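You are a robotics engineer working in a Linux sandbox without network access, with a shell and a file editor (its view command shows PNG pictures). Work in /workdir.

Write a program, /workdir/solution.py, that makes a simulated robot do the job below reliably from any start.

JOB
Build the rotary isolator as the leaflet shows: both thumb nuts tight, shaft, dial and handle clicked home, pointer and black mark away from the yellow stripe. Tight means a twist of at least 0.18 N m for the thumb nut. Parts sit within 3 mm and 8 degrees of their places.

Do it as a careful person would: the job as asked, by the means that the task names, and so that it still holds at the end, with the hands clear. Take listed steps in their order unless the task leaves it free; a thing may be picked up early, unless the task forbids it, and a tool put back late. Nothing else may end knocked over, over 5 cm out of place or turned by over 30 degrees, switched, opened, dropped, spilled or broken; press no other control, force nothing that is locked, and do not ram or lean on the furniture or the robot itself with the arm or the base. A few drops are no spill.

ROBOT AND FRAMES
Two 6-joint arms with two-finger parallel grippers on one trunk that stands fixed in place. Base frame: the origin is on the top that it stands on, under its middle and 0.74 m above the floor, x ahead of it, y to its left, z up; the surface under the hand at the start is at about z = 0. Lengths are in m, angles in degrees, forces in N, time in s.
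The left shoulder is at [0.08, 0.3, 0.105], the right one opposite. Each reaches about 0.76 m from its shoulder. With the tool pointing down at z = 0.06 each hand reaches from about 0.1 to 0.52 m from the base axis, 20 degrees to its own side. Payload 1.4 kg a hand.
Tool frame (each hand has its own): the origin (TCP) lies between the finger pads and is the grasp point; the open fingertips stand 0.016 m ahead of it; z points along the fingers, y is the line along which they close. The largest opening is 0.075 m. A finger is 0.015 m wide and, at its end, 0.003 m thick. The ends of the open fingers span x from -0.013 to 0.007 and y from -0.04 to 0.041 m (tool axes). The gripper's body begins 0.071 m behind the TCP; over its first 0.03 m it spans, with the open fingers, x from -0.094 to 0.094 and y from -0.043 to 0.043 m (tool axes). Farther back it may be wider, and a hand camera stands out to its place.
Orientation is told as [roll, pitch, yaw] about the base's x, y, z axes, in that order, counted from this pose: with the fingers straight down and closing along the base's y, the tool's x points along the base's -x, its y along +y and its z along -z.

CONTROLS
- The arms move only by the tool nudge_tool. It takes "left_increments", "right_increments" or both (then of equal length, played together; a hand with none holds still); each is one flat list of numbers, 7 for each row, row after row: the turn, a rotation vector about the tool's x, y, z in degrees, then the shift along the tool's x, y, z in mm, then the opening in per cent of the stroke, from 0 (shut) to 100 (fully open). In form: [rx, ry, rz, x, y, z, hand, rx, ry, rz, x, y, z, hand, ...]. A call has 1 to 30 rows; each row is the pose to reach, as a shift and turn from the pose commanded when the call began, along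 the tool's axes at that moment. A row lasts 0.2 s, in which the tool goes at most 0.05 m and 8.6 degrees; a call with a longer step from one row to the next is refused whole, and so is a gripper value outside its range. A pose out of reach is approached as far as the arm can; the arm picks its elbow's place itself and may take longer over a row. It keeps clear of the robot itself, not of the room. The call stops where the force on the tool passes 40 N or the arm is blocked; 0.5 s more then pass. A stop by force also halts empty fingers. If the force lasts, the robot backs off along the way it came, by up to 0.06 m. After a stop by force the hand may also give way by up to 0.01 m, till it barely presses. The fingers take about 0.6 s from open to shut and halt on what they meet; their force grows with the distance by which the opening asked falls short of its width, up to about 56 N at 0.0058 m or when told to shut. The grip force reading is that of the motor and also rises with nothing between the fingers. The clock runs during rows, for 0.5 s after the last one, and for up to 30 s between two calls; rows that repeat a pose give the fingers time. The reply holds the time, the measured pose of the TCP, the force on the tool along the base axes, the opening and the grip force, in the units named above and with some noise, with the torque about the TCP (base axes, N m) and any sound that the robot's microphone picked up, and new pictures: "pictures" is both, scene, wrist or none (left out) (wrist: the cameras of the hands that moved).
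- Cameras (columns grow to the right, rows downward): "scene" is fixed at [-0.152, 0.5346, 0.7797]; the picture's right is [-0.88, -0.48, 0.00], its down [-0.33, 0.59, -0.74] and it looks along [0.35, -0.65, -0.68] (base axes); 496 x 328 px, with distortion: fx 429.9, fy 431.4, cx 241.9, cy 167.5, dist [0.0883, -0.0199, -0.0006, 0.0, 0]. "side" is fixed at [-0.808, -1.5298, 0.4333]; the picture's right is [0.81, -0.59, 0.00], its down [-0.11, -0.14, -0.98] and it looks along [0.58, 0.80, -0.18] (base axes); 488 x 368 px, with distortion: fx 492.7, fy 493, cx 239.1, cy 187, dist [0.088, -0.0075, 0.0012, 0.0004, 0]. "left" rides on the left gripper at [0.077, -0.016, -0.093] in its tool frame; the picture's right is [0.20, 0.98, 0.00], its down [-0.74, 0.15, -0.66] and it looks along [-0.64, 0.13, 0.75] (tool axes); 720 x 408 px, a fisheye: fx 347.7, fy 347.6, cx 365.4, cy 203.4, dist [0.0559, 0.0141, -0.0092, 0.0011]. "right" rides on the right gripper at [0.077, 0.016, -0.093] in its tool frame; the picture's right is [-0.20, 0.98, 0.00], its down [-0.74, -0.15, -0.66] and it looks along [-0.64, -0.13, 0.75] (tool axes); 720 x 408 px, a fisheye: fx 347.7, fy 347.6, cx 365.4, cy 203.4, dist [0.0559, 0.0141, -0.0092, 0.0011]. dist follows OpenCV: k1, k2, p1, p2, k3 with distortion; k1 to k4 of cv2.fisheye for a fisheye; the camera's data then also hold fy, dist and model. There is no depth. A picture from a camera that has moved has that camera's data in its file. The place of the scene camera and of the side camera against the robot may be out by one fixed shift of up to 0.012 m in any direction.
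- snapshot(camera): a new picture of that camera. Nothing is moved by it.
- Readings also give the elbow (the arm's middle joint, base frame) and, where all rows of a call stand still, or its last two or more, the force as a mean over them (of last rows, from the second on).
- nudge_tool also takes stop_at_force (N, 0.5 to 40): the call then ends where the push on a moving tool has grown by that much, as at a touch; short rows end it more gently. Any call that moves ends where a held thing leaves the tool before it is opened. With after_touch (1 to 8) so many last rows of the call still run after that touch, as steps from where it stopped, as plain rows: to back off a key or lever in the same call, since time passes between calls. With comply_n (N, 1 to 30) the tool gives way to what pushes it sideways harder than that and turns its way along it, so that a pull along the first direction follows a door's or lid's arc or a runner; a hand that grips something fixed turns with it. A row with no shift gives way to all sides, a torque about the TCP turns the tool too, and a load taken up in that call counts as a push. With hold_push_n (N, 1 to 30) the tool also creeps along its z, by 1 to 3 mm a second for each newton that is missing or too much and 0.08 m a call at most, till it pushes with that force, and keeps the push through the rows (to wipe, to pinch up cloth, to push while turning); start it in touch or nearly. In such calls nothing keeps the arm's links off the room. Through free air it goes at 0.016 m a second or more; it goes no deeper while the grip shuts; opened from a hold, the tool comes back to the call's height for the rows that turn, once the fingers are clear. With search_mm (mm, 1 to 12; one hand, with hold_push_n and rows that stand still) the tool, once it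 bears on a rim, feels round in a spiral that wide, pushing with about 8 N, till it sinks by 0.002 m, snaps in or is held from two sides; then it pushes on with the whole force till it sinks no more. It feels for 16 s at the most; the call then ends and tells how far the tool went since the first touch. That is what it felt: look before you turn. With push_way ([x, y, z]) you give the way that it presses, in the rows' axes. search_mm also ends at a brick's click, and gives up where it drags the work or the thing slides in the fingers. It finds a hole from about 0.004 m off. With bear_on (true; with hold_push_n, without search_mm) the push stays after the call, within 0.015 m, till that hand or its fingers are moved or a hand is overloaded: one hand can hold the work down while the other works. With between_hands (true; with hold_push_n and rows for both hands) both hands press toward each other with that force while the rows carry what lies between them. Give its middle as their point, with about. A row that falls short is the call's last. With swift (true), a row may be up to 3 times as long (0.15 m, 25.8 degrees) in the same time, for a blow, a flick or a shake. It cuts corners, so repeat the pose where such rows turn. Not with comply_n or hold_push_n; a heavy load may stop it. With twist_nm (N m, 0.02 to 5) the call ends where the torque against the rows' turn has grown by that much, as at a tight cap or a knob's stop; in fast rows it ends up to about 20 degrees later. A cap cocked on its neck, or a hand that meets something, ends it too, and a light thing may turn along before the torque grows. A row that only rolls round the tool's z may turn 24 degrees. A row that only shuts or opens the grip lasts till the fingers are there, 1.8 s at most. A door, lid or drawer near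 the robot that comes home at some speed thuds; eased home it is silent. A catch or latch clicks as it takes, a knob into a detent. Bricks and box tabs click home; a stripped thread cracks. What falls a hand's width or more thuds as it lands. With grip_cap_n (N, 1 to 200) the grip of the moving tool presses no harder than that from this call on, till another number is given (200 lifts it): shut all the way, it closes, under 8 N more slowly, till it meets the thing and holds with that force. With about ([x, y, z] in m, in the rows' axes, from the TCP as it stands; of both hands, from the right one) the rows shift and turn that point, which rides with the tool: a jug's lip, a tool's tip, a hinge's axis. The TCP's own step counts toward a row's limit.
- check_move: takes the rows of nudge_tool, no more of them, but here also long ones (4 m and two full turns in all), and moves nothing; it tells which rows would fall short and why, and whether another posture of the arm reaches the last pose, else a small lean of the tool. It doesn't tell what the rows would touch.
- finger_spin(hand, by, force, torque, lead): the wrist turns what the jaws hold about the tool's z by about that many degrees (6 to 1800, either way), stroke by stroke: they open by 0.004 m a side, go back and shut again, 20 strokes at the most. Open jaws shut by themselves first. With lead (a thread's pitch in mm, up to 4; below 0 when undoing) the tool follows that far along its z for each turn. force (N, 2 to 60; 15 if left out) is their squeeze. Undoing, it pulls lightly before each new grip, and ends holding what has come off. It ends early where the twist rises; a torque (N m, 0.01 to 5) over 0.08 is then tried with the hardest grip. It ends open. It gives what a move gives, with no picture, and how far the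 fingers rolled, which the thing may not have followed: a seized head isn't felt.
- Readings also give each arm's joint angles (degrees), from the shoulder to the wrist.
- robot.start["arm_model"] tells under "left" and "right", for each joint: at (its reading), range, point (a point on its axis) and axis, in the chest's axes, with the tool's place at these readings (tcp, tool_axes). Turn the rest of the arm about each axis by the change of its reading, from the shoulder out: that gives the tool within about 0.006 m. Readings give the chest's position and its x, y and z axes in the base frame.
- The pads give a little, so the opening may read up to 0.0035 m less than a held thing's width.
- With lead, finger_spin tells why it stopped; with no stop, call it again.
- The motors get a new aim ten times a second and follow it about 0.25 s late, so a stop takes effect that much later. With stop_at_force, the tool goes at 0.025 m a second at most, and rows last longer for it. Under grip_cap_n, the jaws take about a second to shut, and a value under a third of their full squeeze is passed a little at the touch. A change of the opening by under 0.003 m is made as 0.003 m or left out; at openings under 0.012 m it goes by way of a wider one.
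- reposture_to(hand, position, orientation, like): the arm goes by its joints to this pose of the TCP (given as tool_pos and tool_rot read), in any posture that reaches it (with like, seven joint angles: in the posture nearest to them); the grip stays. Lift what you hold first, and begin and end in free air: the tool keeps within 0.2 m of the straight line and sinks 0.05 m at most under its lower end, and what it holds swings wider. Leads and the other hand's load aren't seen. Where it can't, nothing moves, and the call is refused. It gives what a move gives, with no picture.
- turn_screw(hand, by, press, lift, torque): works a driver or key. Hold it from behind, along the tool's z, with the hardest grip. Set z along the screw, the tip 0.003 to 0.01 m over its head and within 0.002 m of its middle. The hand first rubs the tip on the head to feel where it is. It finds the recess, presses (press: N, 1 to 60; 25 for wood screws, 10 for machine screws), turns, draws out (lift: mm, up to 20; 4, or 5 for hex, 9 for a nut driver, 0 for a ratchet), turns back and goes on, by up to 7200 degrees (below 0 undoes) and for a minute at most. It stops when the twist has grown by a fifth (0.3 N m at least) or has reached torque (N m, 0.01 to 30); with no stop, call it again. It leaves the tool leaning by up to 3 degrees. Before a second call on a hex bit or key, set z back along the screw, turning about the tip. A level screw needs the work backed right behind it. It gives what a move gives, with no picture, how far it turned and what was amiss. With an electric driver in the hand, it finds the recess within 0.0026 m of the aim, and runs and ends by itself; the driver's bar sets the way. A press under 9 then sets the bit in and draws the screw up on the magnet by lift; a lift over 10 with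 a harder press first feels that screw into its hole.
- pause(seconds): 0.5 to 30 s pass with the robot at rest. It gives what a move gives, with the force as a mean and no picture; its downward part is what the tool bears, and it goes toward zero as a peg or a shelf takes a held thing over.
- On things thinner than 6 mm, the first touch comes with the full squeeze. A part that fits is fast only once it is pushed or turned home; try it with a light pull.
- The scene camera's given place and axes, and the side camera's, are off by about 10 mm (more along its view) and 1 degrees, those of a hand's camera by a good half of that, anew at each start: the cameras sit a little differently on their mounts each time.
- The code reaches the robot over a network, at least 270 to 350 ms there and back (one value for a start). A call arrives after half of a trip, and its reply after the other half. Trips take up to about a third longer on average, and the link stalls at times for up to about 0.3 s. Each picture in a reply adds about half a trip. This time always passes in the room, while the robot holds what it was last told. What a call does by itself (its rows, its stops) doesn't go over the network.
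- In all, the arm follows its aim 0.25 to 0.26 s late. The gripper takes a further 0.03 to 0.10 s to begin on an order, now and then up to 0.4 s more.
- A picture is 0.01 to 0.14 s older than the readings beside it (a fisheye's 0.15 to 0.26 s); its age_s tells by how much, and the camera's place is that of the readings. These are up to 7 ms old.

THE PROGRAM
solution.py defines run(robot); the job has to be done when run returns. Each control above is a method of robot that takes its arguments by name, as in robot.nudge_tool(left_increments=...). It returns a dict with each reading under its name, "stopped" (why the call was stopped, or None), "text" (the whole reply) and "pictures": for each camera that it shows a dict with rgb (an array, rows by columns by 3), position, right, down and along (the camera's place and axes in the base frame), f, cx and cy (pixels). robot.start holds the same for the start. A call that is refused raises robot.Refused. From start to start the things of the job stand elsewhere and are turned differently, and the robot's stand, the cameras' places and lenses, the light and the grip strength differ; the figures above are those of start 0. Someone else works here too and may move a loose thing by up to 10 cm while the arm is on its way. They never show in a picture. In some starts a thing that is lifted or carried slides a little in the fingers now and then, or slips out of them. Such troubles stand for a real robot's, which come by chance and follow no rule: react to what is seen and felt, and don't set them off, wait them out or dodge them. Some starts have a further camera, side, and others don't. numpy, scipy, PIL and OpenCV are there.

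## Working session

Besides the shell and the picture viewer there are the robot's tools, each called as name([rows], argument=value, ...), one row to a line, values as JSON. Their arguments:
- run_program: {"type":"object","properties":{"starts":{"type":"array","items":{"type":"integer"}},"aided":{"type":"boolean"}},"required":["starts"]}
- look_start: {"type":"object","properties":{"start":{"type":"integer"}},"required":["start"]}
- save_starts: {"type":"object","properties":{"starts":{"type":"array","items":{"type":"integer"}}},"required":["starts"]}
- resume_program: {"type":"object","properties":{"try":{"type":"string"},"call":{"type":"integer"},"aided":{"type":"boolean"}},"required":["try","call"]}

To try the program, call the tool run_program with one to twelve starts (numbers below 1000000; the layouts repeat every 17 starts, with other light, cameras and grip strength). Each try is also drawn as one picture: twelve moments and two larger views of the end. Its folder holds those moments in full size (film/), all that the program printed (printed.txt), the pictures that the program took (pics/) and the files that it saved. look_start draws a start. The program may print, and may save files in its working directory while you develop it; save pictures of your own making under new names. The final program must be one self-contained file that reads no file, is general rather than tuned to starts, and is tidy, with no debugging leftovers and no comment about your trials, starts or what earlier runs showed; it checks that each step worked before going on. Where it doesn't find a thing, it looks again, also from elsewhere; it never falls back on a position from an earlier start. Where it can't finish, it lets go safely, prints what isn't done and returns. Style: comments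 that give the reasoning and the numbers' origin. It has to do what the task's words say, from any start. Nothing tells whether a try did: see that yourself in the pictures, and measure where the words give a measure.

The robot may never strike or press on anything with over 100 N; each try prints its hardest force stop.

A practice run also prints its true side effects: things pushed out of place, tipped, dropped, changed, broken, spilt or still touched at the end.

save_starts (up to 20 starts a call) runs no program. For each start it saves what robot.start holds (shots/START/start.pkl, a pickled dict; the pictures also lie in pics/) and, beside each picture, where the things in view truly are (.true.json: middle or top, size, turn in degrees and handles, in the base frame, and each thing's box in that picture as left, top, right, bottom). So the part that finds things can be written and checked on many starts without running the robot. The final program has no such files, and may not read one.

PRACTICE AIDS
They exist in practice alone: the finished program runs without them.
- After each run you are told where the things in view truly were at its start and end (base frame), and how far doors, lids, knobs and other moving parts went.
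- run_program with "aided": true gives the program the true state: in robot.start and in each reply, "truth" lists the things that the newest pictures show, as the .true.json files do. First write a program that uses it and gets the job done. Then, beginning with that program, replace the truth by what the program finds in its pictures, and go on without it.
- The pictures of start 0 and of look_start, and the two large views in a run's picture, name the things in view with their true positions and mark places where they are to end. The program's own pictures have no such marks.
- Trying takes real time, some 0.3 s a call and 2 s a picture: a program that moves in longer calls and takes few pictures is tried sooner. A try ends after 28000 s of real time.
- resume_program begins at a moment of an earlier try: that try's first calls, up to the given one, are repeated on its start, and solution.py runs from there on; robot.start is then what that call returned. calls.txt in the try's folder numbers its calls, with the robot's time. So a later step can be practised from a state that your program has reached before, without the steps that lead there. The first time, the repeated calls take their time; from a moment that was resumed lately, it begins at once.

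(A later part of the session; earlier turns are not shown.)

```bash
cd /workdir/dev; cat src/e_world.py
```

```text
# --------------------------------------------------------------------------- what is where

class Belief:
    """A Kalman filter over the arms' errors and the things' poses.  The values stay with their
    owners; a pose is corrected by a twist in its own frame."""

    def __init__(self):
        self.covariance, self.slots = np.zeros((0, 0)), {}

    def add(self, owner, name, spread):
        size = len(self.covariance)
        self.slots[owner, name] = np.arange(size, size + len(spread))
        self.covariance = np.pad(self.covariance, (0, len(spread)))
        self.loosen(owner, name, np.diag(spread ** 2))

    def loosen(self, owner, name, more, keep=1.0):
        """Keep this share of what ties a value down, and add to its uncertainty."""
        slots = self.slots[owner, name]
        self.covariance[slots] *= keep
        self.covariance[:, slots] *= keep
        self.covariance[np.ix_(slots, slots)] += more

    def turn(self, owner, name, by):
        """Tell a pose's uncertainty anew after its frame has been turned."""
        slots, change = self.slots[owner, name], adjoint(invert(by))
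        self.covariance[slots] = change @ self.covariance[slots]
        self.covariance[:, slots] = self.covariance[:, slots] @ change.T

    def rates(self, parts):
        """A measurement's dependence on all values, from its dependence on some."""
        out = np.zeros((6, len(self.covariance)))
        for key, block in parts.items():
            out[:, self.slots[key]] = block
        return out

    def spread_of(self, rates):
        return rates @ self.covariance @ rates.T

    def surprise(self, rates, offset, noise):
        return offset @ np.linalg.solve(self.spread_of(rates) + noise, offset)

    def correct(self, rates, offset, noise):
        gain = np.linalg.solve(self.spread_of(rates) + noise, rates @ self.covariance).T
        self.covariance -= gain @ rates @ self.covariance
        self.covariance = (self.covariance + self.covariance.T) / 2
        change = gain @ offset
        for (owner, name), slots in self.slots.items():
            value = getattr(owner, name)
            if value is not None:
                setattr(owner, name, value + change[slots] if value.ndim == 1 else value @ twist(change[slots]))


class Thing:
    """A part or an obstacle.  Its pose counts from its parent: the table (None), the arm that
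    holds it, or the base that it is built onto.  A thing not found has no pose."""

    def __init__(self, kind, shape, at=None):
        self.kind, self.shape, self.pose = kind, shape, at
        self.parent, self.seen, self.misses, self.tried, self.sought = None, 0, 0, [], False
        self.last = np.zeros(3)                 # where it was before it went missing
        self.taken_from = self.left_at = None   # its pose when it was last picked up, and let go
        self.grade = 1.0                        # of the last fit that was believed

    @property
    def world(self):
        if self.parent is None:
            return self.pose
        return (self.parent.tool if isinstance(self.parent, Arm) else self.parent.world) @ self.pose

    @property
    def roll(self):
        """How far a bridge lies rolled over; less than 12 degrees is an error of sight."""
        angle = np.arctan2(self.pose[2, 1], self.pose[2, 2])
        return angle * (self.kind == "bridge" and abs(angle) > 12 * DEG)

    @property
    def toppled(self):
        return bool(self.roll) or self.pose[2, 2] < 0.5

    def looks(self, at):
        """The shape to look for, with the thing at this pose."""
        return FALLEN_SHAFT if self.kind == "shaft" and at[2, 2] < 0.5 else self.shape

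    @property
    def middle(self):
        return place(self.world, self.shape.middle[None])[0]


def upright_spread(at, mm, degrees):
    """Covariance of a pose whose spreads are told along the world's axes."""
    axes = np.kron(np.eye(2), at[:3, :3].T)
    return axes @ np.diag(spreads(mm, degrees) ** 2) @ axes.T


def match(sight, expected, covariance, start=None):
    """Fit a shape whose pose is only roughly known.  Its outline is first slid over the picture,
    at each size and turn that the covariance allows and that would move it by some pixels."""
    start = expected if start is None else start
    points, pixels, _ = sight.outline(start)
    root = np.linalg.cholesky(covariance)
    moves = np.stack([sight.rates(start, points, pixels, way) @ root for way in np.eye(2)])
    drift = moves.mean(1, keepdims=True)
    _, warps, ways = np.linalg.svd((moves - drift).reshape(-1, 6) / len(pixels) ** 0.5, full_matrices=False)
    counts = np.minimum(warps[:3] // 1.2, (4, 2, 1))
    reach = 3 + 3 * norm(drift).max()
    tries = []
    for amounts in itertools.product(*(np.arange(-n, n + 1) * 2.4 / (n + 0.5) for n in counts)):
        view = start @ twist(root @ (np.array(amounts) @ ways[:3]))
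        was, now = (place(v, sight.shape.points[sight.edges]).mean(0) for v in (start, view))
        tries.append(sight.slide(pose(at=was * norm(now) / norm(was) - now) @ view, reach))
    tries.sort(key=lambda t: -t[0])
    return max((Fit(sight, view, expected, 2 * covariance) for _, view in tries[:2]), key=lambda f: f.merit)


PARTS = ["base", "shaft", "brown deck", "black deck", "grey deck", "end plate", "dial", "handle",
         "cam", "cam", "cam", "bridge", "bridge", "bridge", "nut", "nut"]
# By how much a part may be turned about its upright axis and still be the same.
PERIOD = {"shaft": np.pi, "cam": np.pi, "bridge": np.pi, "end plate": np.pi, "nut": np.pi / 6}
# Turns that leave a part's outline the same, so that only its marks (the shaft: its foot) tell them apart.
LIKE_TURNS = {"base": 2, "brown deck": 2, "black deck": 2, "grey deck": 2, "handle": 2, "dial": 4, "shaft": 4}
# What a search goes by: a part's main paint, the height of that paint and its narrow width.
PAINT = {"base": ("blue", 6, 90), "shaft": ("white", 5, 20), "brown deck": ("brown", 10, 56),
         "black deck": ("black", 10, 56), "grey deck": ("grey", 10, 56), "end plate": ("white", 6, 56),
         "dial": ("orange", 24, 56), "handle": ("red", 15, 38), "cam": ("white", 8, 19),
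         "bridge": ("copper", 6, 10), "nut": ("black", 9, 26)}
GOOD_FIT = 0.55                                 # true fits have a merit of 0.6 to 0.95

CELL = 3.0                                      # the chart of the table
CHART = np.stack(np.meshgrid(np.arange(-200, 800, CELL), np.arange(-850, 700, CELL), [0.0]), -1)[:, :, 0]
FINGER_OUTLINE_OPENING = 70.0


class World:
    """What the hand cameras have found out about the things, the table and the arms."""

    def __init__(self, robot):
        self.arms = [Arm(robot, "right"), Arm(robot, "left")]
        self.things = [Thing(kind, SHAPES[kind]) for kind in PARTS]
        self.base, self.leaflet, self.surveyed = self.things[0], None, False
        self.fits, self.fits_before = {}, {}    # the things that the last two pictures showed
        self.belief, self.glimpses, self.fences = Belief(), [], np.zeros((0, 3))
        self.table = np.zeros(CHART.shape[:2], bool)
        for arm in self.arms:
            # Readings are 2 to 6 degrees and some millimetres off, the camera half a degree and
            # some millimetres, most of all along its view.
            self.belief.add(arm, "errors", np.r_[[2.5 * DEG] * 6, 0.004, 0.004, 0.012, 0.012, spreads(8, 1.2)])
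            self.belief.add(arm, "mount", spreads((4.5, 4.5, 10), 0.45))
            self.belief.add(arm, "rest", spreads(*self.REST))
        for thing in self.things:
            self.belief.add(thing, "pose", spreads(1, 1))

    REST = (1.1, 0.32)                          # mm and degrees that the error model leaves over

    def put(self, thing, parent, at, mm, degrees):
        """Give a thing a new parent and pose, known this well along the parent's axes."""
        thing.parent, thing.pose, thing.misses = parent, at, 0
        self.belief.loosen(thing, "pose", upright_spread(at, mm, degrees), keep=0)

    def put_on_table(self, thing, at, mm, degrees):
        """A part stands flat on the table; one that has fallen over may rest on another's edge."""
        height, tilt = (0.15, 0.1) if at[2, 2] > 0.5 else (2.0, 3.0)
        self.put(thing, None, at, (mm, mm, height), (tilt, tilt, degrees))

    def found(self):
        return [t for t in self.things if t.pose is not None and not (t.parent is self.base and self.base.pose is None)]

    def missing(self):
        return [t for t in self.things if t.pose is None]

    # ---- following known things

    def expect(self, arm, thing):
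        """A thing's pose in the arm's camera, and how that depends on the filter's values."""
        in_hand = thing.pose if thing.parent is arm else invert(arm.tool) @ thing.world
        view = invert(arm.mount) @ in_hand
        parts = {(thing, "pose"): np.eye(6), (arm, "mount"): -adjoint(invert(view))}
        if thing.parent is not arm:
            parts[arm, "rest"] = -adjoint(invert(in_hand))
            parts[arm, "errors"] = parts[arm, "rest"] @ arm.sensitivity()
        if thing.parent is self.base:
            parts[self.base, "pose"] = adjoint(invert(thing.pose))
        return view, self.belief.rates(parts)

    def cover(self, arm, but=None, grow=0.4):
        """A test of which points of the camera's frame the fingers or other things hide."""
        camera = arm.tool @ arm.mount
        others = [(t.shape, invert(t.world) @ camera) for t in self.found() if t is not but] + [(FIXTURES, camera)]
        if self.leaflet is not None:
            others.append((LEAFLET, invert(self.leaflet) @ camera))

        def hidden(points):
            out = fingers_hide(arm.mount[:3, 3], place(arm.mount, points), arm.opening, 1.0)
            rays = points / norm(points)[:, None]
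            for shape, into in others:
                middle = (shape.middle - into[:3, 3]) @ into[:3, :3]
                near = np.flatnonzero(~out & (middle @ middle - (rays @ middle) ** 2 < (shape.radius + 2) ** 2))
                if len(near):
                    # Ending the sight lines short keeps things that only touch from hiding each other.
                    ends = points[near] - 4 * grow * rays[near]
                    out[near] = shape.hides(into[:3, 3], place(into, ends), grow)
            return out
        return hidden

    def take_in(self, arm, data):
        """Use a new picture: let the arm's leftover error fade with the way moved, learn the
        camera's mount from the fingers, and correct every known thing in view."""
        picture = Picture(data)
        kept = np.exp(-norm(arm.q - arm.q_looked) / 0.8) * 0.99
        bent = GIVE * max(norm(arm.force - arm.force_looked) - 5, 0)
        arm.rest, arm.q_looked, arm.force_looked = twist(untwist(arm.rest) * kept), arm.q, arm.force
        self.belief.loosen(arm, "rest", np.diag(spreads(bent, bent / 3) ** 2))
        self.belief.loosen(arm, "rest", np.diag(spreads(*self.REST) ** 2) * (1 - kept ** 2), kept)
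        if arm.finger_fits < 2 and arm.opening > FINGER_OUTLINE_OPENING:
            self.find_mount(arm, picture)
        if arm.held is not None:
            self.allow_for_slide(arm, picture)
        self.fits, self.fits_before = {}, self.fits
        for thing in sorted(self.found(), key=lambda t: (t.parent is not arm, -t.shape.radius)):
            if thing.parent is arm or not isinstance(thing.parent, Arm):
                self.follow(arm, picture, thing)
        arm.sure_looks += any(thing is not arm.held for thing in self.fits)
        return picture

    def find_mount(self, arm, picture):
        """Fit the fingers' outline, from every distance that the camera could be at."""
        view = invert(arm.mount)
        rates = self.belief.rates({(arm, "mount"): -adjoint(arm.mount)})
        sight = Sight(picture, FingerOutline(arm.opening), view, lambda p: np.zeros(len(p), bool))
        doubt = self.belief.spread_of(rates)
        if arm.finger_fits:
            fit = match(sight, view, doubt)
        else:
            tries = sorted((sight.slide(shift(z=z) @ view, 80) for z in range(-40, 41, 2)), key=lambda t: -t[0])
            fit = max((Fit(sight, start, view, 2 * doubt) for _, start in tries[:3]), key=lambda f: f.merit)
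        self.log("fingers", arm.side, fit)
        if fit.edge_merit > 0.5:
            self.belief.correct(rates, fit.offset, fit.noise)
            arm.finger_fits += 1

    def measure(self, arm, picture, thing):
        """Fit a thing about where the picture should show it.  Returns the fit and whether a bad
        one would tell that the thing is gone; no fit if too little of the thing is in view."""
        view, rates = self.expect(arm, thing)
        middle = place(view, thing.shape.middle[None])[0]
        if norm(middle) > 520 or middle[2] < 0:
            return None, False
        sight = Sight(picture, thing.looks(thing.world), view, self.cover(arm, thing))
        if len(sight.edges) < 25 or sight.share < (0.2 if thing.parent or thing is self.base else 0.55):
            return None, False
        doubt = self.belief.spread_of(rates) + np.diag(spreads(0.2, 0.3) ** 2)
        return match(sight, view, doubt), sight.share > 0.6 and np.trace(doubt[:3, :3]) < 12 ** 2

    def follow(self, arm, picture, thing):
        fit, telling = self.measure(arm, picture, thing)
        if fit is None:
            return
        turn = self.better_turn(thing, fit)
        if turn:
            thing.pose = thing.pose @ shift(yaw=turn)
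            self.belief.turn(thing, "pose", shift(yaw=turn))
        view, rates = self.expect(arm, thing)
        if turn:
            fit = Fit(fit.sight, fit.view @ shift(yaw=turn), view, 2 * self.belief.spread_of(rates))
        surprise = self.belief.surprise(rates, fit.offset, fit.noise) if fit.merit else np.inf
        self.log(thing.kind, arm.side, fit, surprise, fit.sight.share if fit.merit else 0)
        # In shadow, edges and marks are fainter.  That is allowed for with a part that is known to
        # be there: one in the fingers or on the base, or one that the picture before showed.
        good = fit.merit > GOOD_FIT + 0.06 and fit.edge_merit > 0.45
        if thing.parent or thing in self.fits_before and not good:
            good = fit.grade > GOOD_FIT and fit.edge_merit > 0.4
        if good and surprise < 45:
            self.belief.correct(rates, fit.offset, fit.noise)
            self.fits[thing], thing.misses, thing.grade = fit, 0, fit.grade
            thing.seen += 1
        elif telling or thing is arm.held:
            thing.misses += 1

    def allow_for_slide(self, arm, picture):
        """A held part that fits worse than before may have slid down between the pads and
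        swivelled.  If it fits clearly better so, it is expected there from now on."""
        thing, was, misses = arm.held, arm.held.pose, arm.held.misses

        def state(bonus=0.0):
            fit = self.measure(arm, picture, thing)[0]
            return bonus + (fit.grade if fit else 0), thing.pose, self.belief.covariance.copy()

        # A bridge has so few edges that some wrong pose nearly always fits them a little better.
        states = [state(bonus=0.1 if thing.kind == "bridge" else 0.05)]
        if states[0][0] < max(thing.grade - 0.04, GOOD_FIT + 0.07):
            for slide in np.arange(0, min(thing.shape.top, 45), 9):
                self.put(thing, arm, pose(at=-slide * arm.tool[2, :3] * [1, 0, 1]) @ was, (3, 0.5, 3.5), (1.5, 8, 3))
                states.append(state())
            self.log("slides", None, None, [s[0] for s in states])
        (_, thing.pose, self.belief.covariance), thing.misses = max(states, key=lambda s: s[0]), misses

    def allow_for_roll(self, arm, picture, thing):
        """A bridge that fell may lie on a side, and one let go on its slot's rim may lean there.
        Its rivets tell; where they don't show, it has rolled away from the camera.  Returns
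        whether it is found to lie otherwise than was thought."""
        was, roll, in_slot = thing.pose, thing.roll, thing.parent is self.base
        stand = thing.left_at if in_slot else shift(*thing.middle[:2], yaw=yaw_of(was))

        def state(bonus):
            fit, merit = self.measure(arm, picture, thing)[0], 0.0
            if fit and fit.merit:
                strayed = norm((fit.view - fit.expected)[:3, 3])
                merit = fit.grade + 0.5 * (fit.mark_merit if fit.sight.shows_marks else 0.55) - (strayed / 12) ** 2
            return bonus + merit, thing.pose, self.belief.covariance.copy()

        # A true fit comes to 1.2 or more with the rivets in view, and to about 1.05 without.
        states = [state(bonus=0.08)]
        for angle in np.arange(-90, 91, 15 if in_slot else 90) * DEG if states[0][0] < 1.25 else ():
            if not (roll and 5 * DEG < abs(angle - roll) < 35 * DEG):       # too alike to be told apart
                self.put(thing, thing.parent, stand @ rolled(angle), (1.3, 1.3, 0.4), (0.1, 0.1, 2))
                states.append(state(bonus=-0.04 * abs(angle)))
        self.log("rolls", None, None, [s[0] for s in states])
        _, thing.pose, self.belief.covariance = max(states[:1] + [s for s in states if s[0] > 0.9], key=lambda s: s[0])
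        if thing.pose is not was:
            self.follow(arm, picture, thing)
        return abs(thing.roll - roll) > 12 * DEG

    @staticmethod
    def better_turn(thing, fit):
        """The turn of a loose part, if any, at which its marks fit clearly better."""
        count = LIKE_TURNS.get(thing.kind, 1)
        if thing.parent is not None or count == 1 or fit.edge_merit < 0.45:
            return 0
        merits, plain = [], thing.kind == "shaft"
        for k in range(count):
            view = fit.view @ shift(yaw=k * 2 * np.pi / count)
            sight = Sight(fit.sight.picture, fit.sight.shape, view, fit.sight.hidden)
            edges, _, marks = sight.merits(view, np.zeros((1, 2), int))
            merits.append(edges[0] + marks[0] if sight.shows_marks or plain else np.nan)
        if np.isnan(merits[0]) or np.nanmax(merits) < merits[0] + (0.06 if plain else 0.2):
            return 0
        return np.nanargmax(merits) * 2 * np.pi / count

    def refind(self, arm, picture, thing, mm, degrees):
        """Try a thing that a picture did not confirm once more, as if it had shifted this far."""
        if thing not in self.fits:
            before = self.belief.covariance.copy()
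            self.belief.loosen(thing, "pose", upright_spread(thing.pose, mm, degrees))
            self.follow(arm, picture, thing)
            if thing not in self.fits:
                self.belief.covariance = before
        return thing in self.fits

    # ---- finding things

    def charted(self, arm, camera, z=0.0):
        """Pixels of the chart's cells at this height, and which of them the camera has in view."""
        points = place(invert(camera), CHART + [0, 0, z])
        pixels, reach = arm.lens.project(points), norm(points)
        return pixels, arm.lens.shows(pixels) & (reach < 650) & (camera[2, 3] > 0.42 * reach)

    def finger_mask(self, arm):
        mask = np.zeros(arm.lens.size[::-1], np.uint8)
        for corners, side in itertools.product(FINGER.corner_sets, (1, -1)):
            points = place(invert(arm.mount), (corners + [0, arm.opening / 2, 0]) * [1, side, 1])
            cv2.fillConvexPoly(mask, cv2.convexHull(arm.lens.project(points).astype(np.int32)), 1)
        return cv2.dilate(mask, np.ones((13, 13)))

    def leads(self, arm, picture, kind):
        """Places on the table where a patch of the kind's paint lies, ringed by bare table."""
        paint, height, width = PAINT[kind]
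        pixels, shown = self.charted(arm, arm.tool @ arm.mount, height)
        shown &= sample(self.finger_mask(arm), pixels, cv2.INTER_NEAREST) == 0
        likeness = picture.likeness(paint)
        if kind == "base":
            likeness = np.maximum(likeness, 0.6 * picture.likeness("black"))
        patch = cv2.GaussianBlur(sample(likeness.astype(np.float32), pixels) * shown, (0, 0), 0.33 * width / CELL)
        bare = np.where(shown, sample(picture.table.astype(np.float32), pixels), np.float32(0.5))
        size = np.ptp(SHAPES[kind].corners[:, :2], axis=0).max() / CELL
        ring = cv2.GaussianBlur(bare, (0, 0), size)
        merit = patch * np.minimum(ring / 0.55, 1) ** 2
        shown &= norm(CHART - (arm.tool @ arm.mount)[:3, 3]) < 520
        rows, columns = np.nonzero((merit == cv2.dilate(merit, np.ones((int(size), int(size))))) & (merit > 0.2) & shown)
        spots = CHART[rows, columns][np.argsort(-merit[rows, columns])]
        return spots[self.vacant(spots)][:6]

    def vacant(self, spots):
        """Which spots on the table nothing known stands on."""
        known = [(t.shape, t.world) for t in self.found() if not isinstance(t.parent, Arm)] + [(LEAFLET, self.leaflet)]
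        return np.all([np.ones(len(spots))] + [shape.distance(place(invert(at), spots + 3 * UP)) > 6
                                               for shape, at in known if at is not None], axis=0)

    @staticmethod
    def credit(fit):
        """How likely a fit is a part, above 1 for a true one.  Bare table has to show round its
        outline, as it doesn't round a piece of another part or a drawing on the leaflet."""
        if fit.edge_merit < 0.5 or fit.body_merit < 0.42:
            return 0.0
        picture, back = fit.sight.picture, invert(fit.view)
        _, pixels, normals = fit.sight.outline(fit.view)
        beside = np.vstack([pixels + 3.5 * normals, pixels - 3.5 * normals])
        beside = beside[~fit.sight.shape.hides(back[:3, 3], place(back, 2000 * picture.lens.rays(beside)))]
        bare = sample(picture.table.astype(np.float32), beside[None]).mean() if len(beside) else 0.0
        return fit.merit + 0.5 * min(bare, 0.85) - 0.25 * max(0.9 - fit.sight.share, 0)

    @staticmethod
    def shows_bar(picture, view):
        """Whether something lies all along a fallen shaft, whose steel has no colour of its own."""
        pixels = picture.lens.project(place(view, np.outer(np.arange(10, 90, 2), UP)))
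        return sample(picture.table.astype(np.float32), pixels[None]).mean() < 0.2

    def try_at(self, arm, picture, thing, spot):
        """Best fit of a thing standing about at the spot, at any turn; returns fit and pose.
        The tall shaft falls over if it is dropped, and its foot or its middle may then be there."""
        into, hidden = invert(arm.tool @ arm.mount), self.cover(arm, thing)
        period, step = PERIOD.get(thing.kind, 2 * np.pi), 12 * DEG if thing.shape.radius > 35 else 15 * DEG
        reach = (6 + 0.3 * thing.shape.radius) * arm.lens.focal[0] / norm(place(into, spot[None])[0])
        stances, tries = [shift(yaw=yaw) for yaw in np.arange(0, period - 1e-6, step)], []
        if thing.kind == "shaft" and self.surveyed:
            stances += [shift(yaw=yaw * DEG) @ shift(-x) @ fallen_shaft(quarter)
                        for yaw in range(0, 360, 6) for x in (3, 50) for quarter in (0, 1)]
        for at in shift(*spot[:2]) @ np.array(stances):
            sight = Sight(picture, thing.looks(at), into @ at, hidden, most=200)
            if sight.share > 0.6 and len(sight.edges) > 20:
                tries.append((*sight.slide(into @ at, reach), at))
        results = []
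        for merit, view, at in sorted(tries, key=lambda t: -t[0])[:3]:
            if merit > 0.3:
                foot, eye = (invert(into) @ view)[:3, 3], invert(into)[:3, 3]
                at[:2, 3] = (foot - (foot - eye) * (foot[2] - at[2, 3]) / (foot[2] - eye[2]))[:2]
                self.put_on_table(thing, at, 4, 7)
                view, rates = self.expect(arm, thing)
                sight = Sight(picture, thing.looks(at), view, hidden)
                if len(sight.edges) > 20:
                    # The lead came from this very picture, so only size and tilt are in doubt.
                    sure = self.belief.spread_of(rates)
                    across = np.c_[np.cross(view[:3, :3].T @ view[:3, 3] / norm(view[:3, 3]), np.eye(3)), np.zeros((3, 3))]
                    sure -= sure @ across.T @ np.linalg.solve(across @ sure @ across.T + 16 * np.eye(3), across @ sure)
                    fit = match(sight, view, sure)
                    if fit.merit and (at[2, 2] > 0.5 or self.shows_bar(picture, fit.view)):
                        results.append((fit, at))
        thing.pose = None
        return max(results, key=lambda r: r[0].merit, default=(None, None))

    def search(self, arm, picture):
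        """Look in a picture for the things that are missing.  Where several kinds would fit one
        spot, the likeliest takes it."""
        finds = []
        for kind, thing in {t.kind: t for t in self.missing()}.items():
            for spot in self.leads(arm, picture, kind):
                fit, at = self.try_at(arm, picture, thing, spot)
                if fit is not None:
                    # What is built onto the base hides some of it.
                    allowance = 0.15 * any(t.parent is thing for t in self.things)
                    finds.append((self.credit(fit) + allowance, kind, fit, at))
                    self.log("new " + kind, arm.side, fit, finds[-1][0], spot=spot)
        for credit, kind, fit, at in sorted(finds, key=lambda find: -find[0]):
            thing = next((t for t in self.missing() if t.kind == kind), None)
            if credit > 1 and thing is not None and self.vacant(at[None, :3, 3])[0]:
                self.put_on_table(thing, at, 60, 30)
                view, rates = self.expect(arm, thing)
                self.belief.correct(rates, untwist(invert(view) @ fit.expected @ twist(fit.offset)), fit.noise)
                self.fits[thing], thing.seen, thing.sought = fit, 1, False
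                if norm(thing.pose[:3, 3] - thing.last) > 15:
                    thing.tried = []

    def glimpse(self, arm, picture, anew=True):
        """Chart a picture's bare table; while the calibration is young, all earlier ones anew."""
        clear = self.finger_mask(arm) == 0
        self.glimpses.append((arm, arm.q, (clear * (1 + picture.table)).astype(np.uint8)))
        if anew:
            self.table, self.viewed = np.zeros((2,) + CHART.shape[:2], bool)
        for arm, q, mask in self.glimpses[0 if anew else -1:]:
            pixels, shown = self.charted(arm, arm.tool_at(q) @ invert(arm.rest) @ arm.mount)
            state = sample(mask, pixels, cv2.INTER_NEAREST) * shown
            self.viewed |= state > 0
            self.table |= cv2.morphologyEx((state == 2).astype(np.uint8), cv2.MORPH_OPEN, np.ones((9, 9))) > 0
        # The table is convex.  Beyond its edges walls and cupboards may rise, so the edges are
        # fences, except those behind the robot.  The arms have room where they stand, seen or not.
        stands = [oval(width, sides=8) + at[:2] for a in self.arms for at, width in ((a.shoulder, 300), (a.home_tool[:3, 3], 120))]
        hull = ConvexHull(np.vstack([CHART[self.table][:, :2]] + stands))
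        self.fences = hull.equations[hull.equations[:, 0] > -0.35]
        self.on_table = (CHART[::2, ::2, :2] @ hull.equations[:, :2].T + hull.equations[:, 2]).max(2) < -15

    def find_leaflet(self):
        """The leaflet is a 420 mm front edge with bare table before it and none behind."""
        covered = (self.viewed & ~self.table)[::2, ::2] & self.on_table
        chart = covered.astype(np.float32) - self.table[::2, ::2]
        x, y = np.meshgrid(*[np.arange(-45, 46) * 2 * CELL] * 2)
        best = (0.0,)
        for yaw in np.arange(-180, 180, 2) * DEG:
            u, v = x * np.cos(yaw) + y * np.sin(yaw), y * np.cos(yaw) - x * np.sin(yaw)
            behind = (np.abs(u) < 210) & (v > 0) & (v < 70)
            before = (np.abs(u) < 250) & (v < 0) & (v > -40)
            beside = (np.abs(u) > 210) & (np.abs(u) < 260) & (v > 0) & (v < 25)
            template = (behind / behind.sum() - (before | beside) / (before | beside).sum()).astype(np.float32)
            merit = cv2.filter2D(chart, -1, template, borderType=cv2.BORDER_CONSTANT)
            row, column = np.unravel_index(merit.argmax(), merit.shape)
            best = max(best, (merit[row, column], *CHART[2 * row, 2 * column, :2], yaw))
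        self.log("leaflet", None, None, best)
        if best[0] > 1.1:                       # 2 is a perfect match, and 1 one side of it
            self.leaflet = shift(best[1], best[2], yaw=best[3])

    def log(self, *a, **k):
        pass
```

```bash
cd /workdir/dev; cat src/g_hands.py
```

```text
# --------------------------------------------------------------------------- picking and placing

PAD_POINTS = np.array([(x, 0, z) for x in np.linspace(-7, 6.5, 10) for z in np.linspace(-8, TIP_Z + 0.5, 25)])
SPARE = 16.0                                    # how much wider than a part the fingers come down
LET_GO = 4.5                                    # and how much wider they leave it


class Grip:
    """A way to hold a part: `held` is the tool's pose in the part's frame.  The camera's side of
    the hand faces `heading`, and the hand leans to that side by `lean`.  The pads cover the part
    from height `low` to `high`, with the middle of what they cover at `x`.  The hand comes to
    the pose `tool`; if that is `askew`, `aside` or `rolled`, the closing fingers set the part right.
    A part is set down from this grip as it `lands` against its upright pose."""

    def __init__(self, x, heading, lean, width, low, high, cost, askew=0, aside=0, rolled=0):
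        turned = pose((np.pi, 0, 0)) @ pose((0, -lean * DEG, 0))
        pad = place(turned, PAD_POINTS)
        lift = low - pad[:, 2].min()
        middle = pad[pad[:, 2] + lift < high, 0].mean()
        self.held = shift(x, yaw=heading * DEG) @ shift(-middle, 0, lift) @ turned
        self.tool = (shift(x, 0, low, (heading + askew) * DEG) @ pose((rolled * DEG, 0, 0))
                     @ shift(-middle, aside, lift - low) @ turned)
        self.width, self.low, self.rough = width, low, bool(askew or aside or rolled)
        self.opening, self.lands = min(width + SPARE, STROKE), pose()
        self.cost = cost + abs(lean) / 25 + abs(askew) / 20 + abs(aside) / 4 + abs(rolled) / 8
        self.key = (x, heading, lean, askew, aside, rolled)

    def narrow(self, shape):
        """Take the least opening that passes the part by 3.2 mm, with the lower fingertip at least
        2 mm over the table.  Returns whether there is one that leaves enough of the part to hold."""
        for self.opening in np.arange(STROKE, self.width + 6, -8.0)[::-1]:
            lift = max(2 - place(self.tool, hand_points(self.opening))[:, 2].min(), 0)
            tool = shift(z=lift) @ self.tool
            if hand_distance(place(invert(tool), shape.hull_points), self.opening).min() > 3.2:
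                self.tool = tool
                return lift < 3
        return False


def grips(headings, width, low, high, x=0.0, cost=0.0, leans=(0, 10, 20, 30, 45, -10, -20, -30), ways=((),)):
    return [Grip(x, heading, lean, width, low, high, cost, *way) for heading, lean, way in itertools.product(headings, leans, ways)]


# A deck is taken by an end block, since its floor is thin, and best with its length toward the
# camera.  The fingertips stay 3.5 mm or more over whatever the part rests on.  The steep leans
# are for parts that lie very near a shoulder or very far from it.
DECK_GRIPS = [g for s in (1, -1) for g in grips([90 + 90 * s], 56, 5, 16, 37 * s)
              + grips([90 - 90 * s], 56, 5, 16, 37 * s, cost=3)]
GRIPS = {
    "shaft": grips((0, 90, 180, 270), 7.6, 32, 94, leans=(0, 10, 20, 30, -10, -20)),
    "brown deck": DECK_GRIPS, "black deck": DECK_GRIPS, "grey deck": DECK_GRIPS,
    "end plate": grips((0, 180), 56, 3.5, 13) + [g for x in (-15, 15) for g in grips((0, 180), 56, 3.5, 13, x, 1.5)],
    "cam": grips((90, 270), 19, 3.5, 11) + grips((0, 180), 26, 3.5, 11, cost=0.5),
    "bridge": grips((90, 270), 36, 4.1, 9) + grips((90, 270), 36, 4.1, 9, leans=(25, 35, 40)) + grips((0, 180), 9, 4.1, 9),
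    "nut": grips(range(0, 360, 30), 25.2, 3.8, 13, leans=(0, 15, 30, 45, -15, -30)),
    "dial": grips((0, 90, 180, 270), 56, 15.5, 24),
    "handle": grips((90, 270), 12, 15, 29) + grips((45, 90, 135, 225, 270, 315), 38, 3.5, 12, cost=2)
    + grips((0, 180), 38, 3.5, 12, cost=1),
}


@functools.cache
def rough_grips(kind):
    """Further grips that do for bringing a part out of a corner."""
    def ways(headings, width, low, high, xs=(0,), askew=(0,), aside=(0,), rolled=(0,)):
        more = list(itertools.product(askew, aside, rolled))
        return [g for x in xs for g in grips(headings, width, low, high, x, 2, (-35, -25, -12, 0, 25, 42), more)]

    if kind == "shaft":
        found = ways((0, 90, 180, 270), 7.6, 32, 94, askew=(-30, -15, 15, 30))
    elif kind == "cam":
        found = [g for h in range(0, 360, 20) for g in ways([h], norm(np.array([26 * np.cos(h * DEG), 19 * np.sin(h * DEG)])),
                                                            3.5, 11, aside=(-14, 0, 14))]
    elif kind == "bridge":
        found = (ways((0, 180), 9, 3.3, 9, (-13, 0, 13), range(-60, 61, 15), rolled=(-15, 0, 15))
                 + ways((90, 270), 36, 3.6, 9))
    elif kind == "nut":
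        found = ways(range(0, 360, 30), 25.2, 3.8, 13, aside=(-14, 0, 14))
    elif kind == "handle":
        found = (ways(range(0, 360, 20), 38, 3.5, 12, aside=(-11, 0, 11))
                 + ways((90, 270), 12, 15, 29, askew=range(-45, 46, 15), rolled=(-15, 0, 15)))
    elif kind == "dial":
        found = ways((0, 90, 180, 270), 56, 14, 24, (-15, 0, 15), (-15, 0, 15))
    else:
        # The higher grips keep the fingertips over the base's plate, should a part lie beside it.
        found = (ways((0, 180), 56, 3.5, 5, (-39, 39), (-15, 0, 15)) + ways((0, 180), 56, 9.2, 13, (-15, 0, 15)) if kind == "end plate"
                 else [g for low in (5, 9.5) for g in ways((0, 180), 56, low, 16, (-39, 39), (-15, 0, 15))])
    return [g for g in found if g.narrow(SHAPES[kind])]


def righting_grips(bridge):
    """Grips on the ends of a bridge that has rolled over or lies wrongly in its slot.  It is set
    down with at most 28 degrees of its roll left, from which it falls upright; or else as it is."""
    found = []
    for left, cost in ((np.clip(bridge.roll, -28 * DEG, 28 * DEG), 0), (bridge.roll, 6)):
        for grip in (copy.copy(g) for g in GRIPS["bridge"] if g.width > BRIDGE_SIDE):
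            grip.tool = grip.held = invert(rolled(bridge.roll)) @ grip.tool
            grip.lands, grip.cost = rolled(left), grip.cost + cost
            grip.opening = grip.width + 7 if bridge.parent else grip.opening
            found.append(grip)
    return found


# A fallen shaft is stood up from a grip that leans to its tip; the hand then ends leaning by
# the rest of a right angle.  This is the best such grip, on a shaft that lies along +x.
RAISING_GRIP = {Grip(25, 0, 35, 7.6, 2.5, 11, 0): 0.0}


def grips_on_fallen(shaft, raising):
    """Grips across a fallen shaft, near its centre of mass, to raise it or to lay it elsewhere."""
    way = shaft.pose[:3, 2]
    lying = shift(-45) @ invert(shift(*shaft.pose[:2, 3], yaw=np.arctan2(way[1], way[0]))) @ shaft.pose
    headings, leans = ((0,), (25, 35, 45)) if raising else ((0, 180), (-35, -25, -12, 0, 12, 25, 35, 45))
    found = [g for x in (-12, 8, 25) for g in grips(headings, 7.6, 2.5, 11, x, leans=leans)]
    for grip in found:
        grip.tool = grip.held = invert(lying) @ grip.tool
        grip.lands, grip.rough, grip.opening = pose() if raising else lying, True, 20.0
        grip.low = shaft.shape.top - 15         # so that the hand comes from low down
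    return found


class Handler(Mover):
    """Takes parts from the table and sets them down."""

    def descents(self, arm, tools, rise, opening, needed, ignore=(), load=None, upright=False):
        """Cost of coming from `rise` away onto each of the tool poses, along the fingers or else
        `upright`, with at least the `needed` gap to the things; infinite where that can't be done."""
        cost = np.zeros(len(tools))
        rise, opening = np.broadcast_arrays(rise, opening, cost)[:2]
        if len(tools) > LOT:
            return in_lots(lambda i: self.descents(arm, tools[i], rise[i], opening[i], needed, ignore, load, upright),
                           np.arange(len(tools)))
        q, back = arm.solve(tools)[0], rise[:, None] * (UP if upright else -tools[:, :3, 2])
        for share in (0, 1, 0.15, 0.4, 0.7):
            for width in np.unique(opening[np.isfinite(cost)]):
                i = np.flatnonzero(np.isfinite(cost) & (opening == width))
                at = pose(at=share * back[i]) @ tools[i]
                there, reached = arm.solve(at, q[i])
                # Leave the joints some play, for a closer look will shift the pose a little.
                play = np.minimum(there - arm.low, arm.high - there).min(1) / DEG
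                cost[i[~reached | (play < 1)]] = np.inf
                keep = np.isfinite(cost[i])
                if keep.any():
                    i, at, there, play = i[keep], at[keep], there[keep], play[keep]
                    room = self.room_gap(arm, there, width, load, parked=True)
                    near = self.things_gap(at, width, ignore, load) - needed
                    floor = place(at, BODY_POINTS)[..., 2].min(1) - 8
                    worst = np.minimum(np.minimum(room, near), floor)
                    cost[i] += np.where(worst < 0, np.inf, 0.6 / (1 + np.abs(worst) / 2) + 0.6 / play
                                        + 1 / (1 + (room / 6) ** 2))
        return cost

    @staticmethod
    def rise_for(thing, grip):
        return thing.shape.top - grip.low + 22

    def grip_costs(self, arm, thing, places, choice):
        """Cost of each grip (columns) on the thing if it stood at each of the places (rows)."""
        tools = (places[:, None] @ np.array([g.tool for g in choice])).reshape(-1, 4, 4)
        rise, opening, own = np.tile([(self.rise_for(thing, g), g.opening, g.cost) for g in choice], (len(places), 1)).T
        needed = 0.0 if thing.parent is self.base else 3.0
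        return (self.descents(arm, tools, rise, opening, needed, [thing]) + own).reshape(len(places), -1)

    def landing_costs(self, arm, thing, places, grip):
        """Cost of setting the thing down from this grip at each of the places."""
        tools, load = places @ grip.lands @ grip.held, (thing.shape, invert(grip.held))
        return self.descents(arm, tools, self.rise_for(thing, grip), grip.opening, 3.0, [thing], load) + grip.cost

    def best_grips(self, arm, thing, choice, added=0.0, count=1):
        """The cheapest grips on a thing where it lies, each with its cost.  A grip that has
        failed on this thing costs more, and so do those from the same side."""
        costs = self.grip_costs(arm, thing, thing.world[None], choice)[0] + added
        costs += [sum(1.5 + 2 * (key == g.key) for side, key in thing.tried if (side, key[1]) == (arm.side, g.key[1]))
                  for g in choice]
        return [(costs[i], choice[i]) for i in np.argsort(costs)[:count] if costs[i] < np.inf]

    def travel(self, arm, goal, **options):
        """Go by a free route to a pose of the tool, and take a picture there."""
        self.rest(self.other(arm))
        q, reached = arm.approach(goal)
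        corners = (self.route(arm, q, search=200) or self.route(arm, q, 7.0, 200)) if reached else None
        if corners is None:
            raise NoWay(f"the {arm.side} arm finds no free way")
        return self.follow_route(arm, corners, look=True, **options)

    def slide(self, arm, goal, step=8.0, **options):
        """Go straight to a pose of the tool, by `step` a row."""
        path = arm.line(goal, step)
        if path is None:
            raise Trouble(f"the {arm.side} arm is at the end of its reach")
        return self.step(arm, path, **options)

    def settle(self, arm, goal, points, within, tries=4):
        """Work off what friction leaves of a move, till these points of the tool's frame are
        sideways within so many millimetres of where they are at the goal."""
        for attempt in range(tries + 1):
            off = norm((place(arm.tool, points) - place(goal, points)) * [1, 1, 0.4]).max()
            self.log("settle", None, None, off, untwist(invert(goal) @ arm.tool) * [1, 1, 1, 57, 57, 57])
            if off < within or attempt == tries or arm.bears:
                return off
            self.step(arm, arm.between(arm.q, arm.eased(arm.solve(goal, arm.q)[0]), pace=0.2), still=1)

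    def lose(self, thing):
        """Note that a thing is not where it was thought to be."""
        for arm in self.arms:
            if arm.held is thing:
                arm.held = None
        thing.last, thing.parent, thing.pose = thing.world[:3, 3], None, None

    def confirm(self, arm, picture, thing):
        """Make sure of a loose thing in a picture from just above it."""
        self.refind(arm, picture, thing, (6, 6, 0), (0, 0, 10))
        if thing.kind == "bridge" and self.allow_for_roll(arm, picture, thing):
            raise Trouble("the bridge does not lie as it should")
        if thing not in self.fits:
            self.lose(thing)
            raise Trouble(f"the {thing.kind} is no longer where it was seen")

    def hover(self, arm, thing, grip):
        """Bring the open fingers over a part and make sure of it, and of the way down to it."""
        if arm.opening > grip.opening + 3:
            self.step(arm, arm.q[None], still=2, opening=grip.opening)
        for _ in range(3):
            aimed = thing.world
            above = aimed @ grip.tool @ shift(z=-self.rise_for(thing, grip))
            self.confirm(arm, self.travel(arm, above, opening=grip.opening), thing)
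            if self.grip_costs(arm, thing, thing.world[None], [grip])[0, 0] == np.inf:
                break
            change = untwist(invert(aimed) @ thing.world)
            if norm(change[:3]) < 8 and norm(change[3:]) < 8 * DEG:
                if self.allowed(arm, [arm.q, arm.solve(thing.world @ grip.tool, arm.q)[0]]):
                    return
                break
        raise Trouble(f"the {thing.kind} can't be taken from this side")

    def pick(self, arm, thing, grip):
        """Take a part from the table, coming and going along the fingers."""
        rise = self.rise_for(thing, grip)
        tips = np.array([[0, s * grip.width / 2, TIP_Z] for s in (1, -1)])

        def goal(back=0.0):
            return thing.world @ grip.tool @ shift(z=-back)

        thing.tried.append((arm.side, grip.key))
        self.hover(arm, thing, grip)
        # Half way down the picture is sharper, and the fingers still stand over the part.
        self.slide(arm, goal(rise - 16), still=1)
        self.settle(arm, goal(rise - 16), tips, 1.5, tries=1)
        self.confirm(arm, self.look(arm), thing)
        self.slide(arm, goal(1.0), step=6.0, still=1)
        if self.settle(arm, goal(), tips, 0.7, tries=3) > 2.5:
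            raise Trouble(f"the fingers don't get down round the {thing.kind}")
        self.step(arm, arm.q[None], still=5, opening=0.0)
        self.log("shut", None, None, arm.opening, arm.reply[f"{arm.side}_grip_force"])
        if not grip.width - 4.5 < arm.opening < grip.width + 2.5:
            self.step(arm, arm.q[None], still=4, opening=grip.opening)
            self.slide(arm, goal(rise))
            self.belief.loosen(thing, "pose", np.diag(spreads((4, 4, 0), (0, 0, 8)) ** 2))
            raise Trouble(f"the fingers did not close on the {thing.kind} as they should")
        # The closing fingers centre the part and turn it square to them.
        off, thing.taken_from = untwist(invert(arm.tool) @ thing.world @ grip.tool), thing.world
        self.put(thing, arm, twist(off * [1, 0, 1, 0, 1, 0]) @ invert(grip.held), (0.7, 0.4, 0.7), (0.7, 1.0, 1.5))
        if grip.rough:
            self.belief.loosen(thing, "pose", np.diag(spreads((3, 3, 1.5), (4, 4, 12)) ** 2))
        arm.held, arm.width, arm.grip, arm.tries, thing.grade = thing, arm.opening, grip, 0, 1.0
        self.slide(arm, arm.tool @ shift(z=-max(rise - 10, 26)), look=True)
        self.check_load(arm)

    def check_load(self, arm, seen=True):
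        """Make sure that a part is still in the fingers, and that the last picture showed it."""
        thing = arm.held
        if arm.opening < arm.width - 3:
            self.lose(thing)
            raise Trouble(f"the {thing.kind} slipped out of the fingers")
        self.log("held", None, None, untwist(thing.pose) * [1, 1, 1, 57.3, 57.3, 57.3])
        if seen and thing not in self.fits:
            raise Trouble(f"the {thing.kind} can't be made out in the fingers")

    def let_go(self, arm, away, parent, at, mm, degrees):
        """Open a little, note where the part stays, and go straight away; returns a picture."""
        thing, arm.held = arm.held, None
        self.put(thing, parent, at, mm, degrees)
        thing.left_at = at
        self.step(arm, arm.q[None], still=3, opening=arm.width + 1.5 + LET_GO)
        return self.slide(arm, pose(at=away) @ arm.tool, look=True)

    def sink(self, arm, goal, step):
        """Lower a part straight to a pose of the tool, or till it bears on something.  Friction
        may leave the arm short with no force on it, and it is then aimed lower; it may also feign
        a touch, so the arm goes on after a stop, and with a higher limit if it got nowhere."""
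        path, lower, limit = arm.line(goal, step), 0.0, 14
        if path is None:
            raise Trouble(f"the {arm.side} arm is at the end of its reach")
        while path is not None:
            before = arm.tool[2, 3]
            ran = arm.play(path, still=1, pressing=True, stop_at_force=limit)
            self.log("sink", None, None, arm.tool[:3, 3] - goal[:3, 3], arm.force, str(arm.reply["stopped"])[:20])
            self.check_load(arm, seen=False)
            lower += 1.5 * ran
            limit += 5 * (not ran and before - arm.tool[2, 3] < 2)
            if arm.bears or arm.tool[2, 3] < goal[2, 3] + 1 or lower > 5 or limit > 25:
                return
            path = arm.solve(shift(z=-lower) @ goal, arm.q)[0][None] if ran else arm.line(goal, step)

    def set_down(self, arm, at):
        """Stand the held part on the table; by touch from higher up, if it can't be made out.
        If no way leads to the place, it goes back where it was taken."""
        thing = arm.held

        def goal(back):
            return at @ invert(thing.pose) @ shift(z=-back)

        try:
            self.travel(arm, goal(45 if thing.misses else 24))
            thing.tried = []
        except NoWay:
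            at = thing.taken_from
            self.travel(arm, goal(24))
        self.check_load(arm, seen=False)
        if not thing.misses:
            self.slide(arm, goal(5), step=5.0, still=1)
            self.settle(arm, goal(5), place(thing.pose, thing.shape.corners), 1.5, tries=2)
        self.sink(arm, goal(-1), 1.5)
        lies = thing.kind == "shaft" and at[2, 2] < 0.5
        stands = shift(*(thing.world - at)[:2, 3]) @ at if lies else shift(*thing.world[:2, 3], yaw=yaw_of(thing.world))
        away = -(thing.shape.top - max(arm.grip.low - 30, 0) + 20) * arm.tool[:3, 2]
        self.confirm(arm, self.let_go(arm, away, None, stands, (2, 2, 0.15), (0.1, 0.1, 3)), thing)

    def free_places(self, thing, count=500):
        """Poses on the bare table before the robot, with room for the fingers round the thing."""
        cells = CHART[self.table]
        reach = np.min([norm(cells - a.shoulder) for a in self.arms], axis=0)
        cells = cells[(reach < 480) & (reach > 170) & (norm(cells) > 160) & (cells[:, 0] > 90)]
        places = pose(np.outer(self.random.uniform(-np.pi, np.pi, count), UP), self.random.choice(cells, count))
        corners = place(places, thing.shape.ring)
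        room = np.minimum(FIXTURES.distance(corners + UP).min(1),
                          -(corners[..., :2] @ self.fences[:, :2].T + self.fences[:, 2]).max((1, 2)))
        if self.leaflet is not None:
            room = np.minimum(room, LEAFLET.distance(place(invert(self.leaflet), corners + UP)).min(1))
        for other in self.found():
            if other is not thing:
                room = np.minimum(room, self.part_gap(invert(other.world) @ places, thing.shape, other.shape))
        return places[room >= min(22, room.max())]

    def move_over(self, thing, taker, wanted):
        """Bring a part to a place where the taker gets it by one of the `wanted` grips (with
        their costs), or failing that nearer to the base."""
        places = self.free_places(thing)
        after = 50 + norm(places[:, :3, 3] - self.base.world[:3, 3]) / 10
        after = np.minimum(after, (self.grip_costs(taker, thing, places, list(wanted)) + list(wanted.values())).min(1))
        after += norm(places[:, :3, 3] - thing.world[:3, 3]) / 400
        places, after = places[np.argsort(after)], np.sort(after)

        def ways_to_take(choice, count):
            return [(cost, arm, g) for arm in self.arms for cost, g in self.best_grips(arm, thing, choice, count=count)]

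        if isinstance(thing.parent, Arm):
            low = place(invert(thing.pose), PAD_POINTS)[:, 2].min()
            # A part that has swivelled in the fingers may have to be set down on an edge.
            options = []
            for tip in (0, 8, -8, 16, -16):
                grip = Grip(0, 0, 0, thing.parent.width + 1.5, low, low + 99, 0)
                grip.held, grip.lands = invert(thing.pose), thing.parent.grip.lands @ pose(tip * DEG * thing.pose[1, :3])
                grip.lands[2, 3] -= place(grip.lands, thing.shape.corners)[:, 2].min()
                options.append((abs(tip), thing.parent, grip))
        elif thing.kind == "bridge" and (thing.toppled or thing.parent):
            options = ways_to_take(righting_grips(thing), 40)
        elif thing.toppled:
            options = ways_to_take(grips_on_fallen(thing, wanted is not RAISING_GRIP), 40)
        else:
            options = ways_to_take(GRIPS[thing.kind], 5)
            if min((o[0] for o in options), default=np.inf) > 6:
                options += ways_to_take(rough_grips(thing.kind), 5)
        best = (np.inf,)
        for cost, arm, grip in sorted(options, key=lambda o: o[0]):
            if cost + after[0] < best[0]:
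                total = cost + after + self.landing_costs(arm, thing, places, grip)
                if total.min() < best[0]:
                    best = total.min(), arm, grip, places[total.argmin()]
        if best[0] == np.inf and thing.kind == "shaft" and thing.parent is None and thing.toppled and wanted is not RAISING_GRIP:
            return self.move_over(thing, taker, RAISING_GRIP)
        if best[0] == np.inf:
            raise Trouble(f"no hand can get at the {thing.kind}")
        _, arm, grip, at = best
        self.log("move", None, None, thing.kind, arm.side, grip.key, best[0], at[:2, 3], yaw_of(at) / DEG)
        if arm.held is not thing:
            self.pick(arm, thing, grip)
        self.set_down(arm, at @ grip.lands)
```

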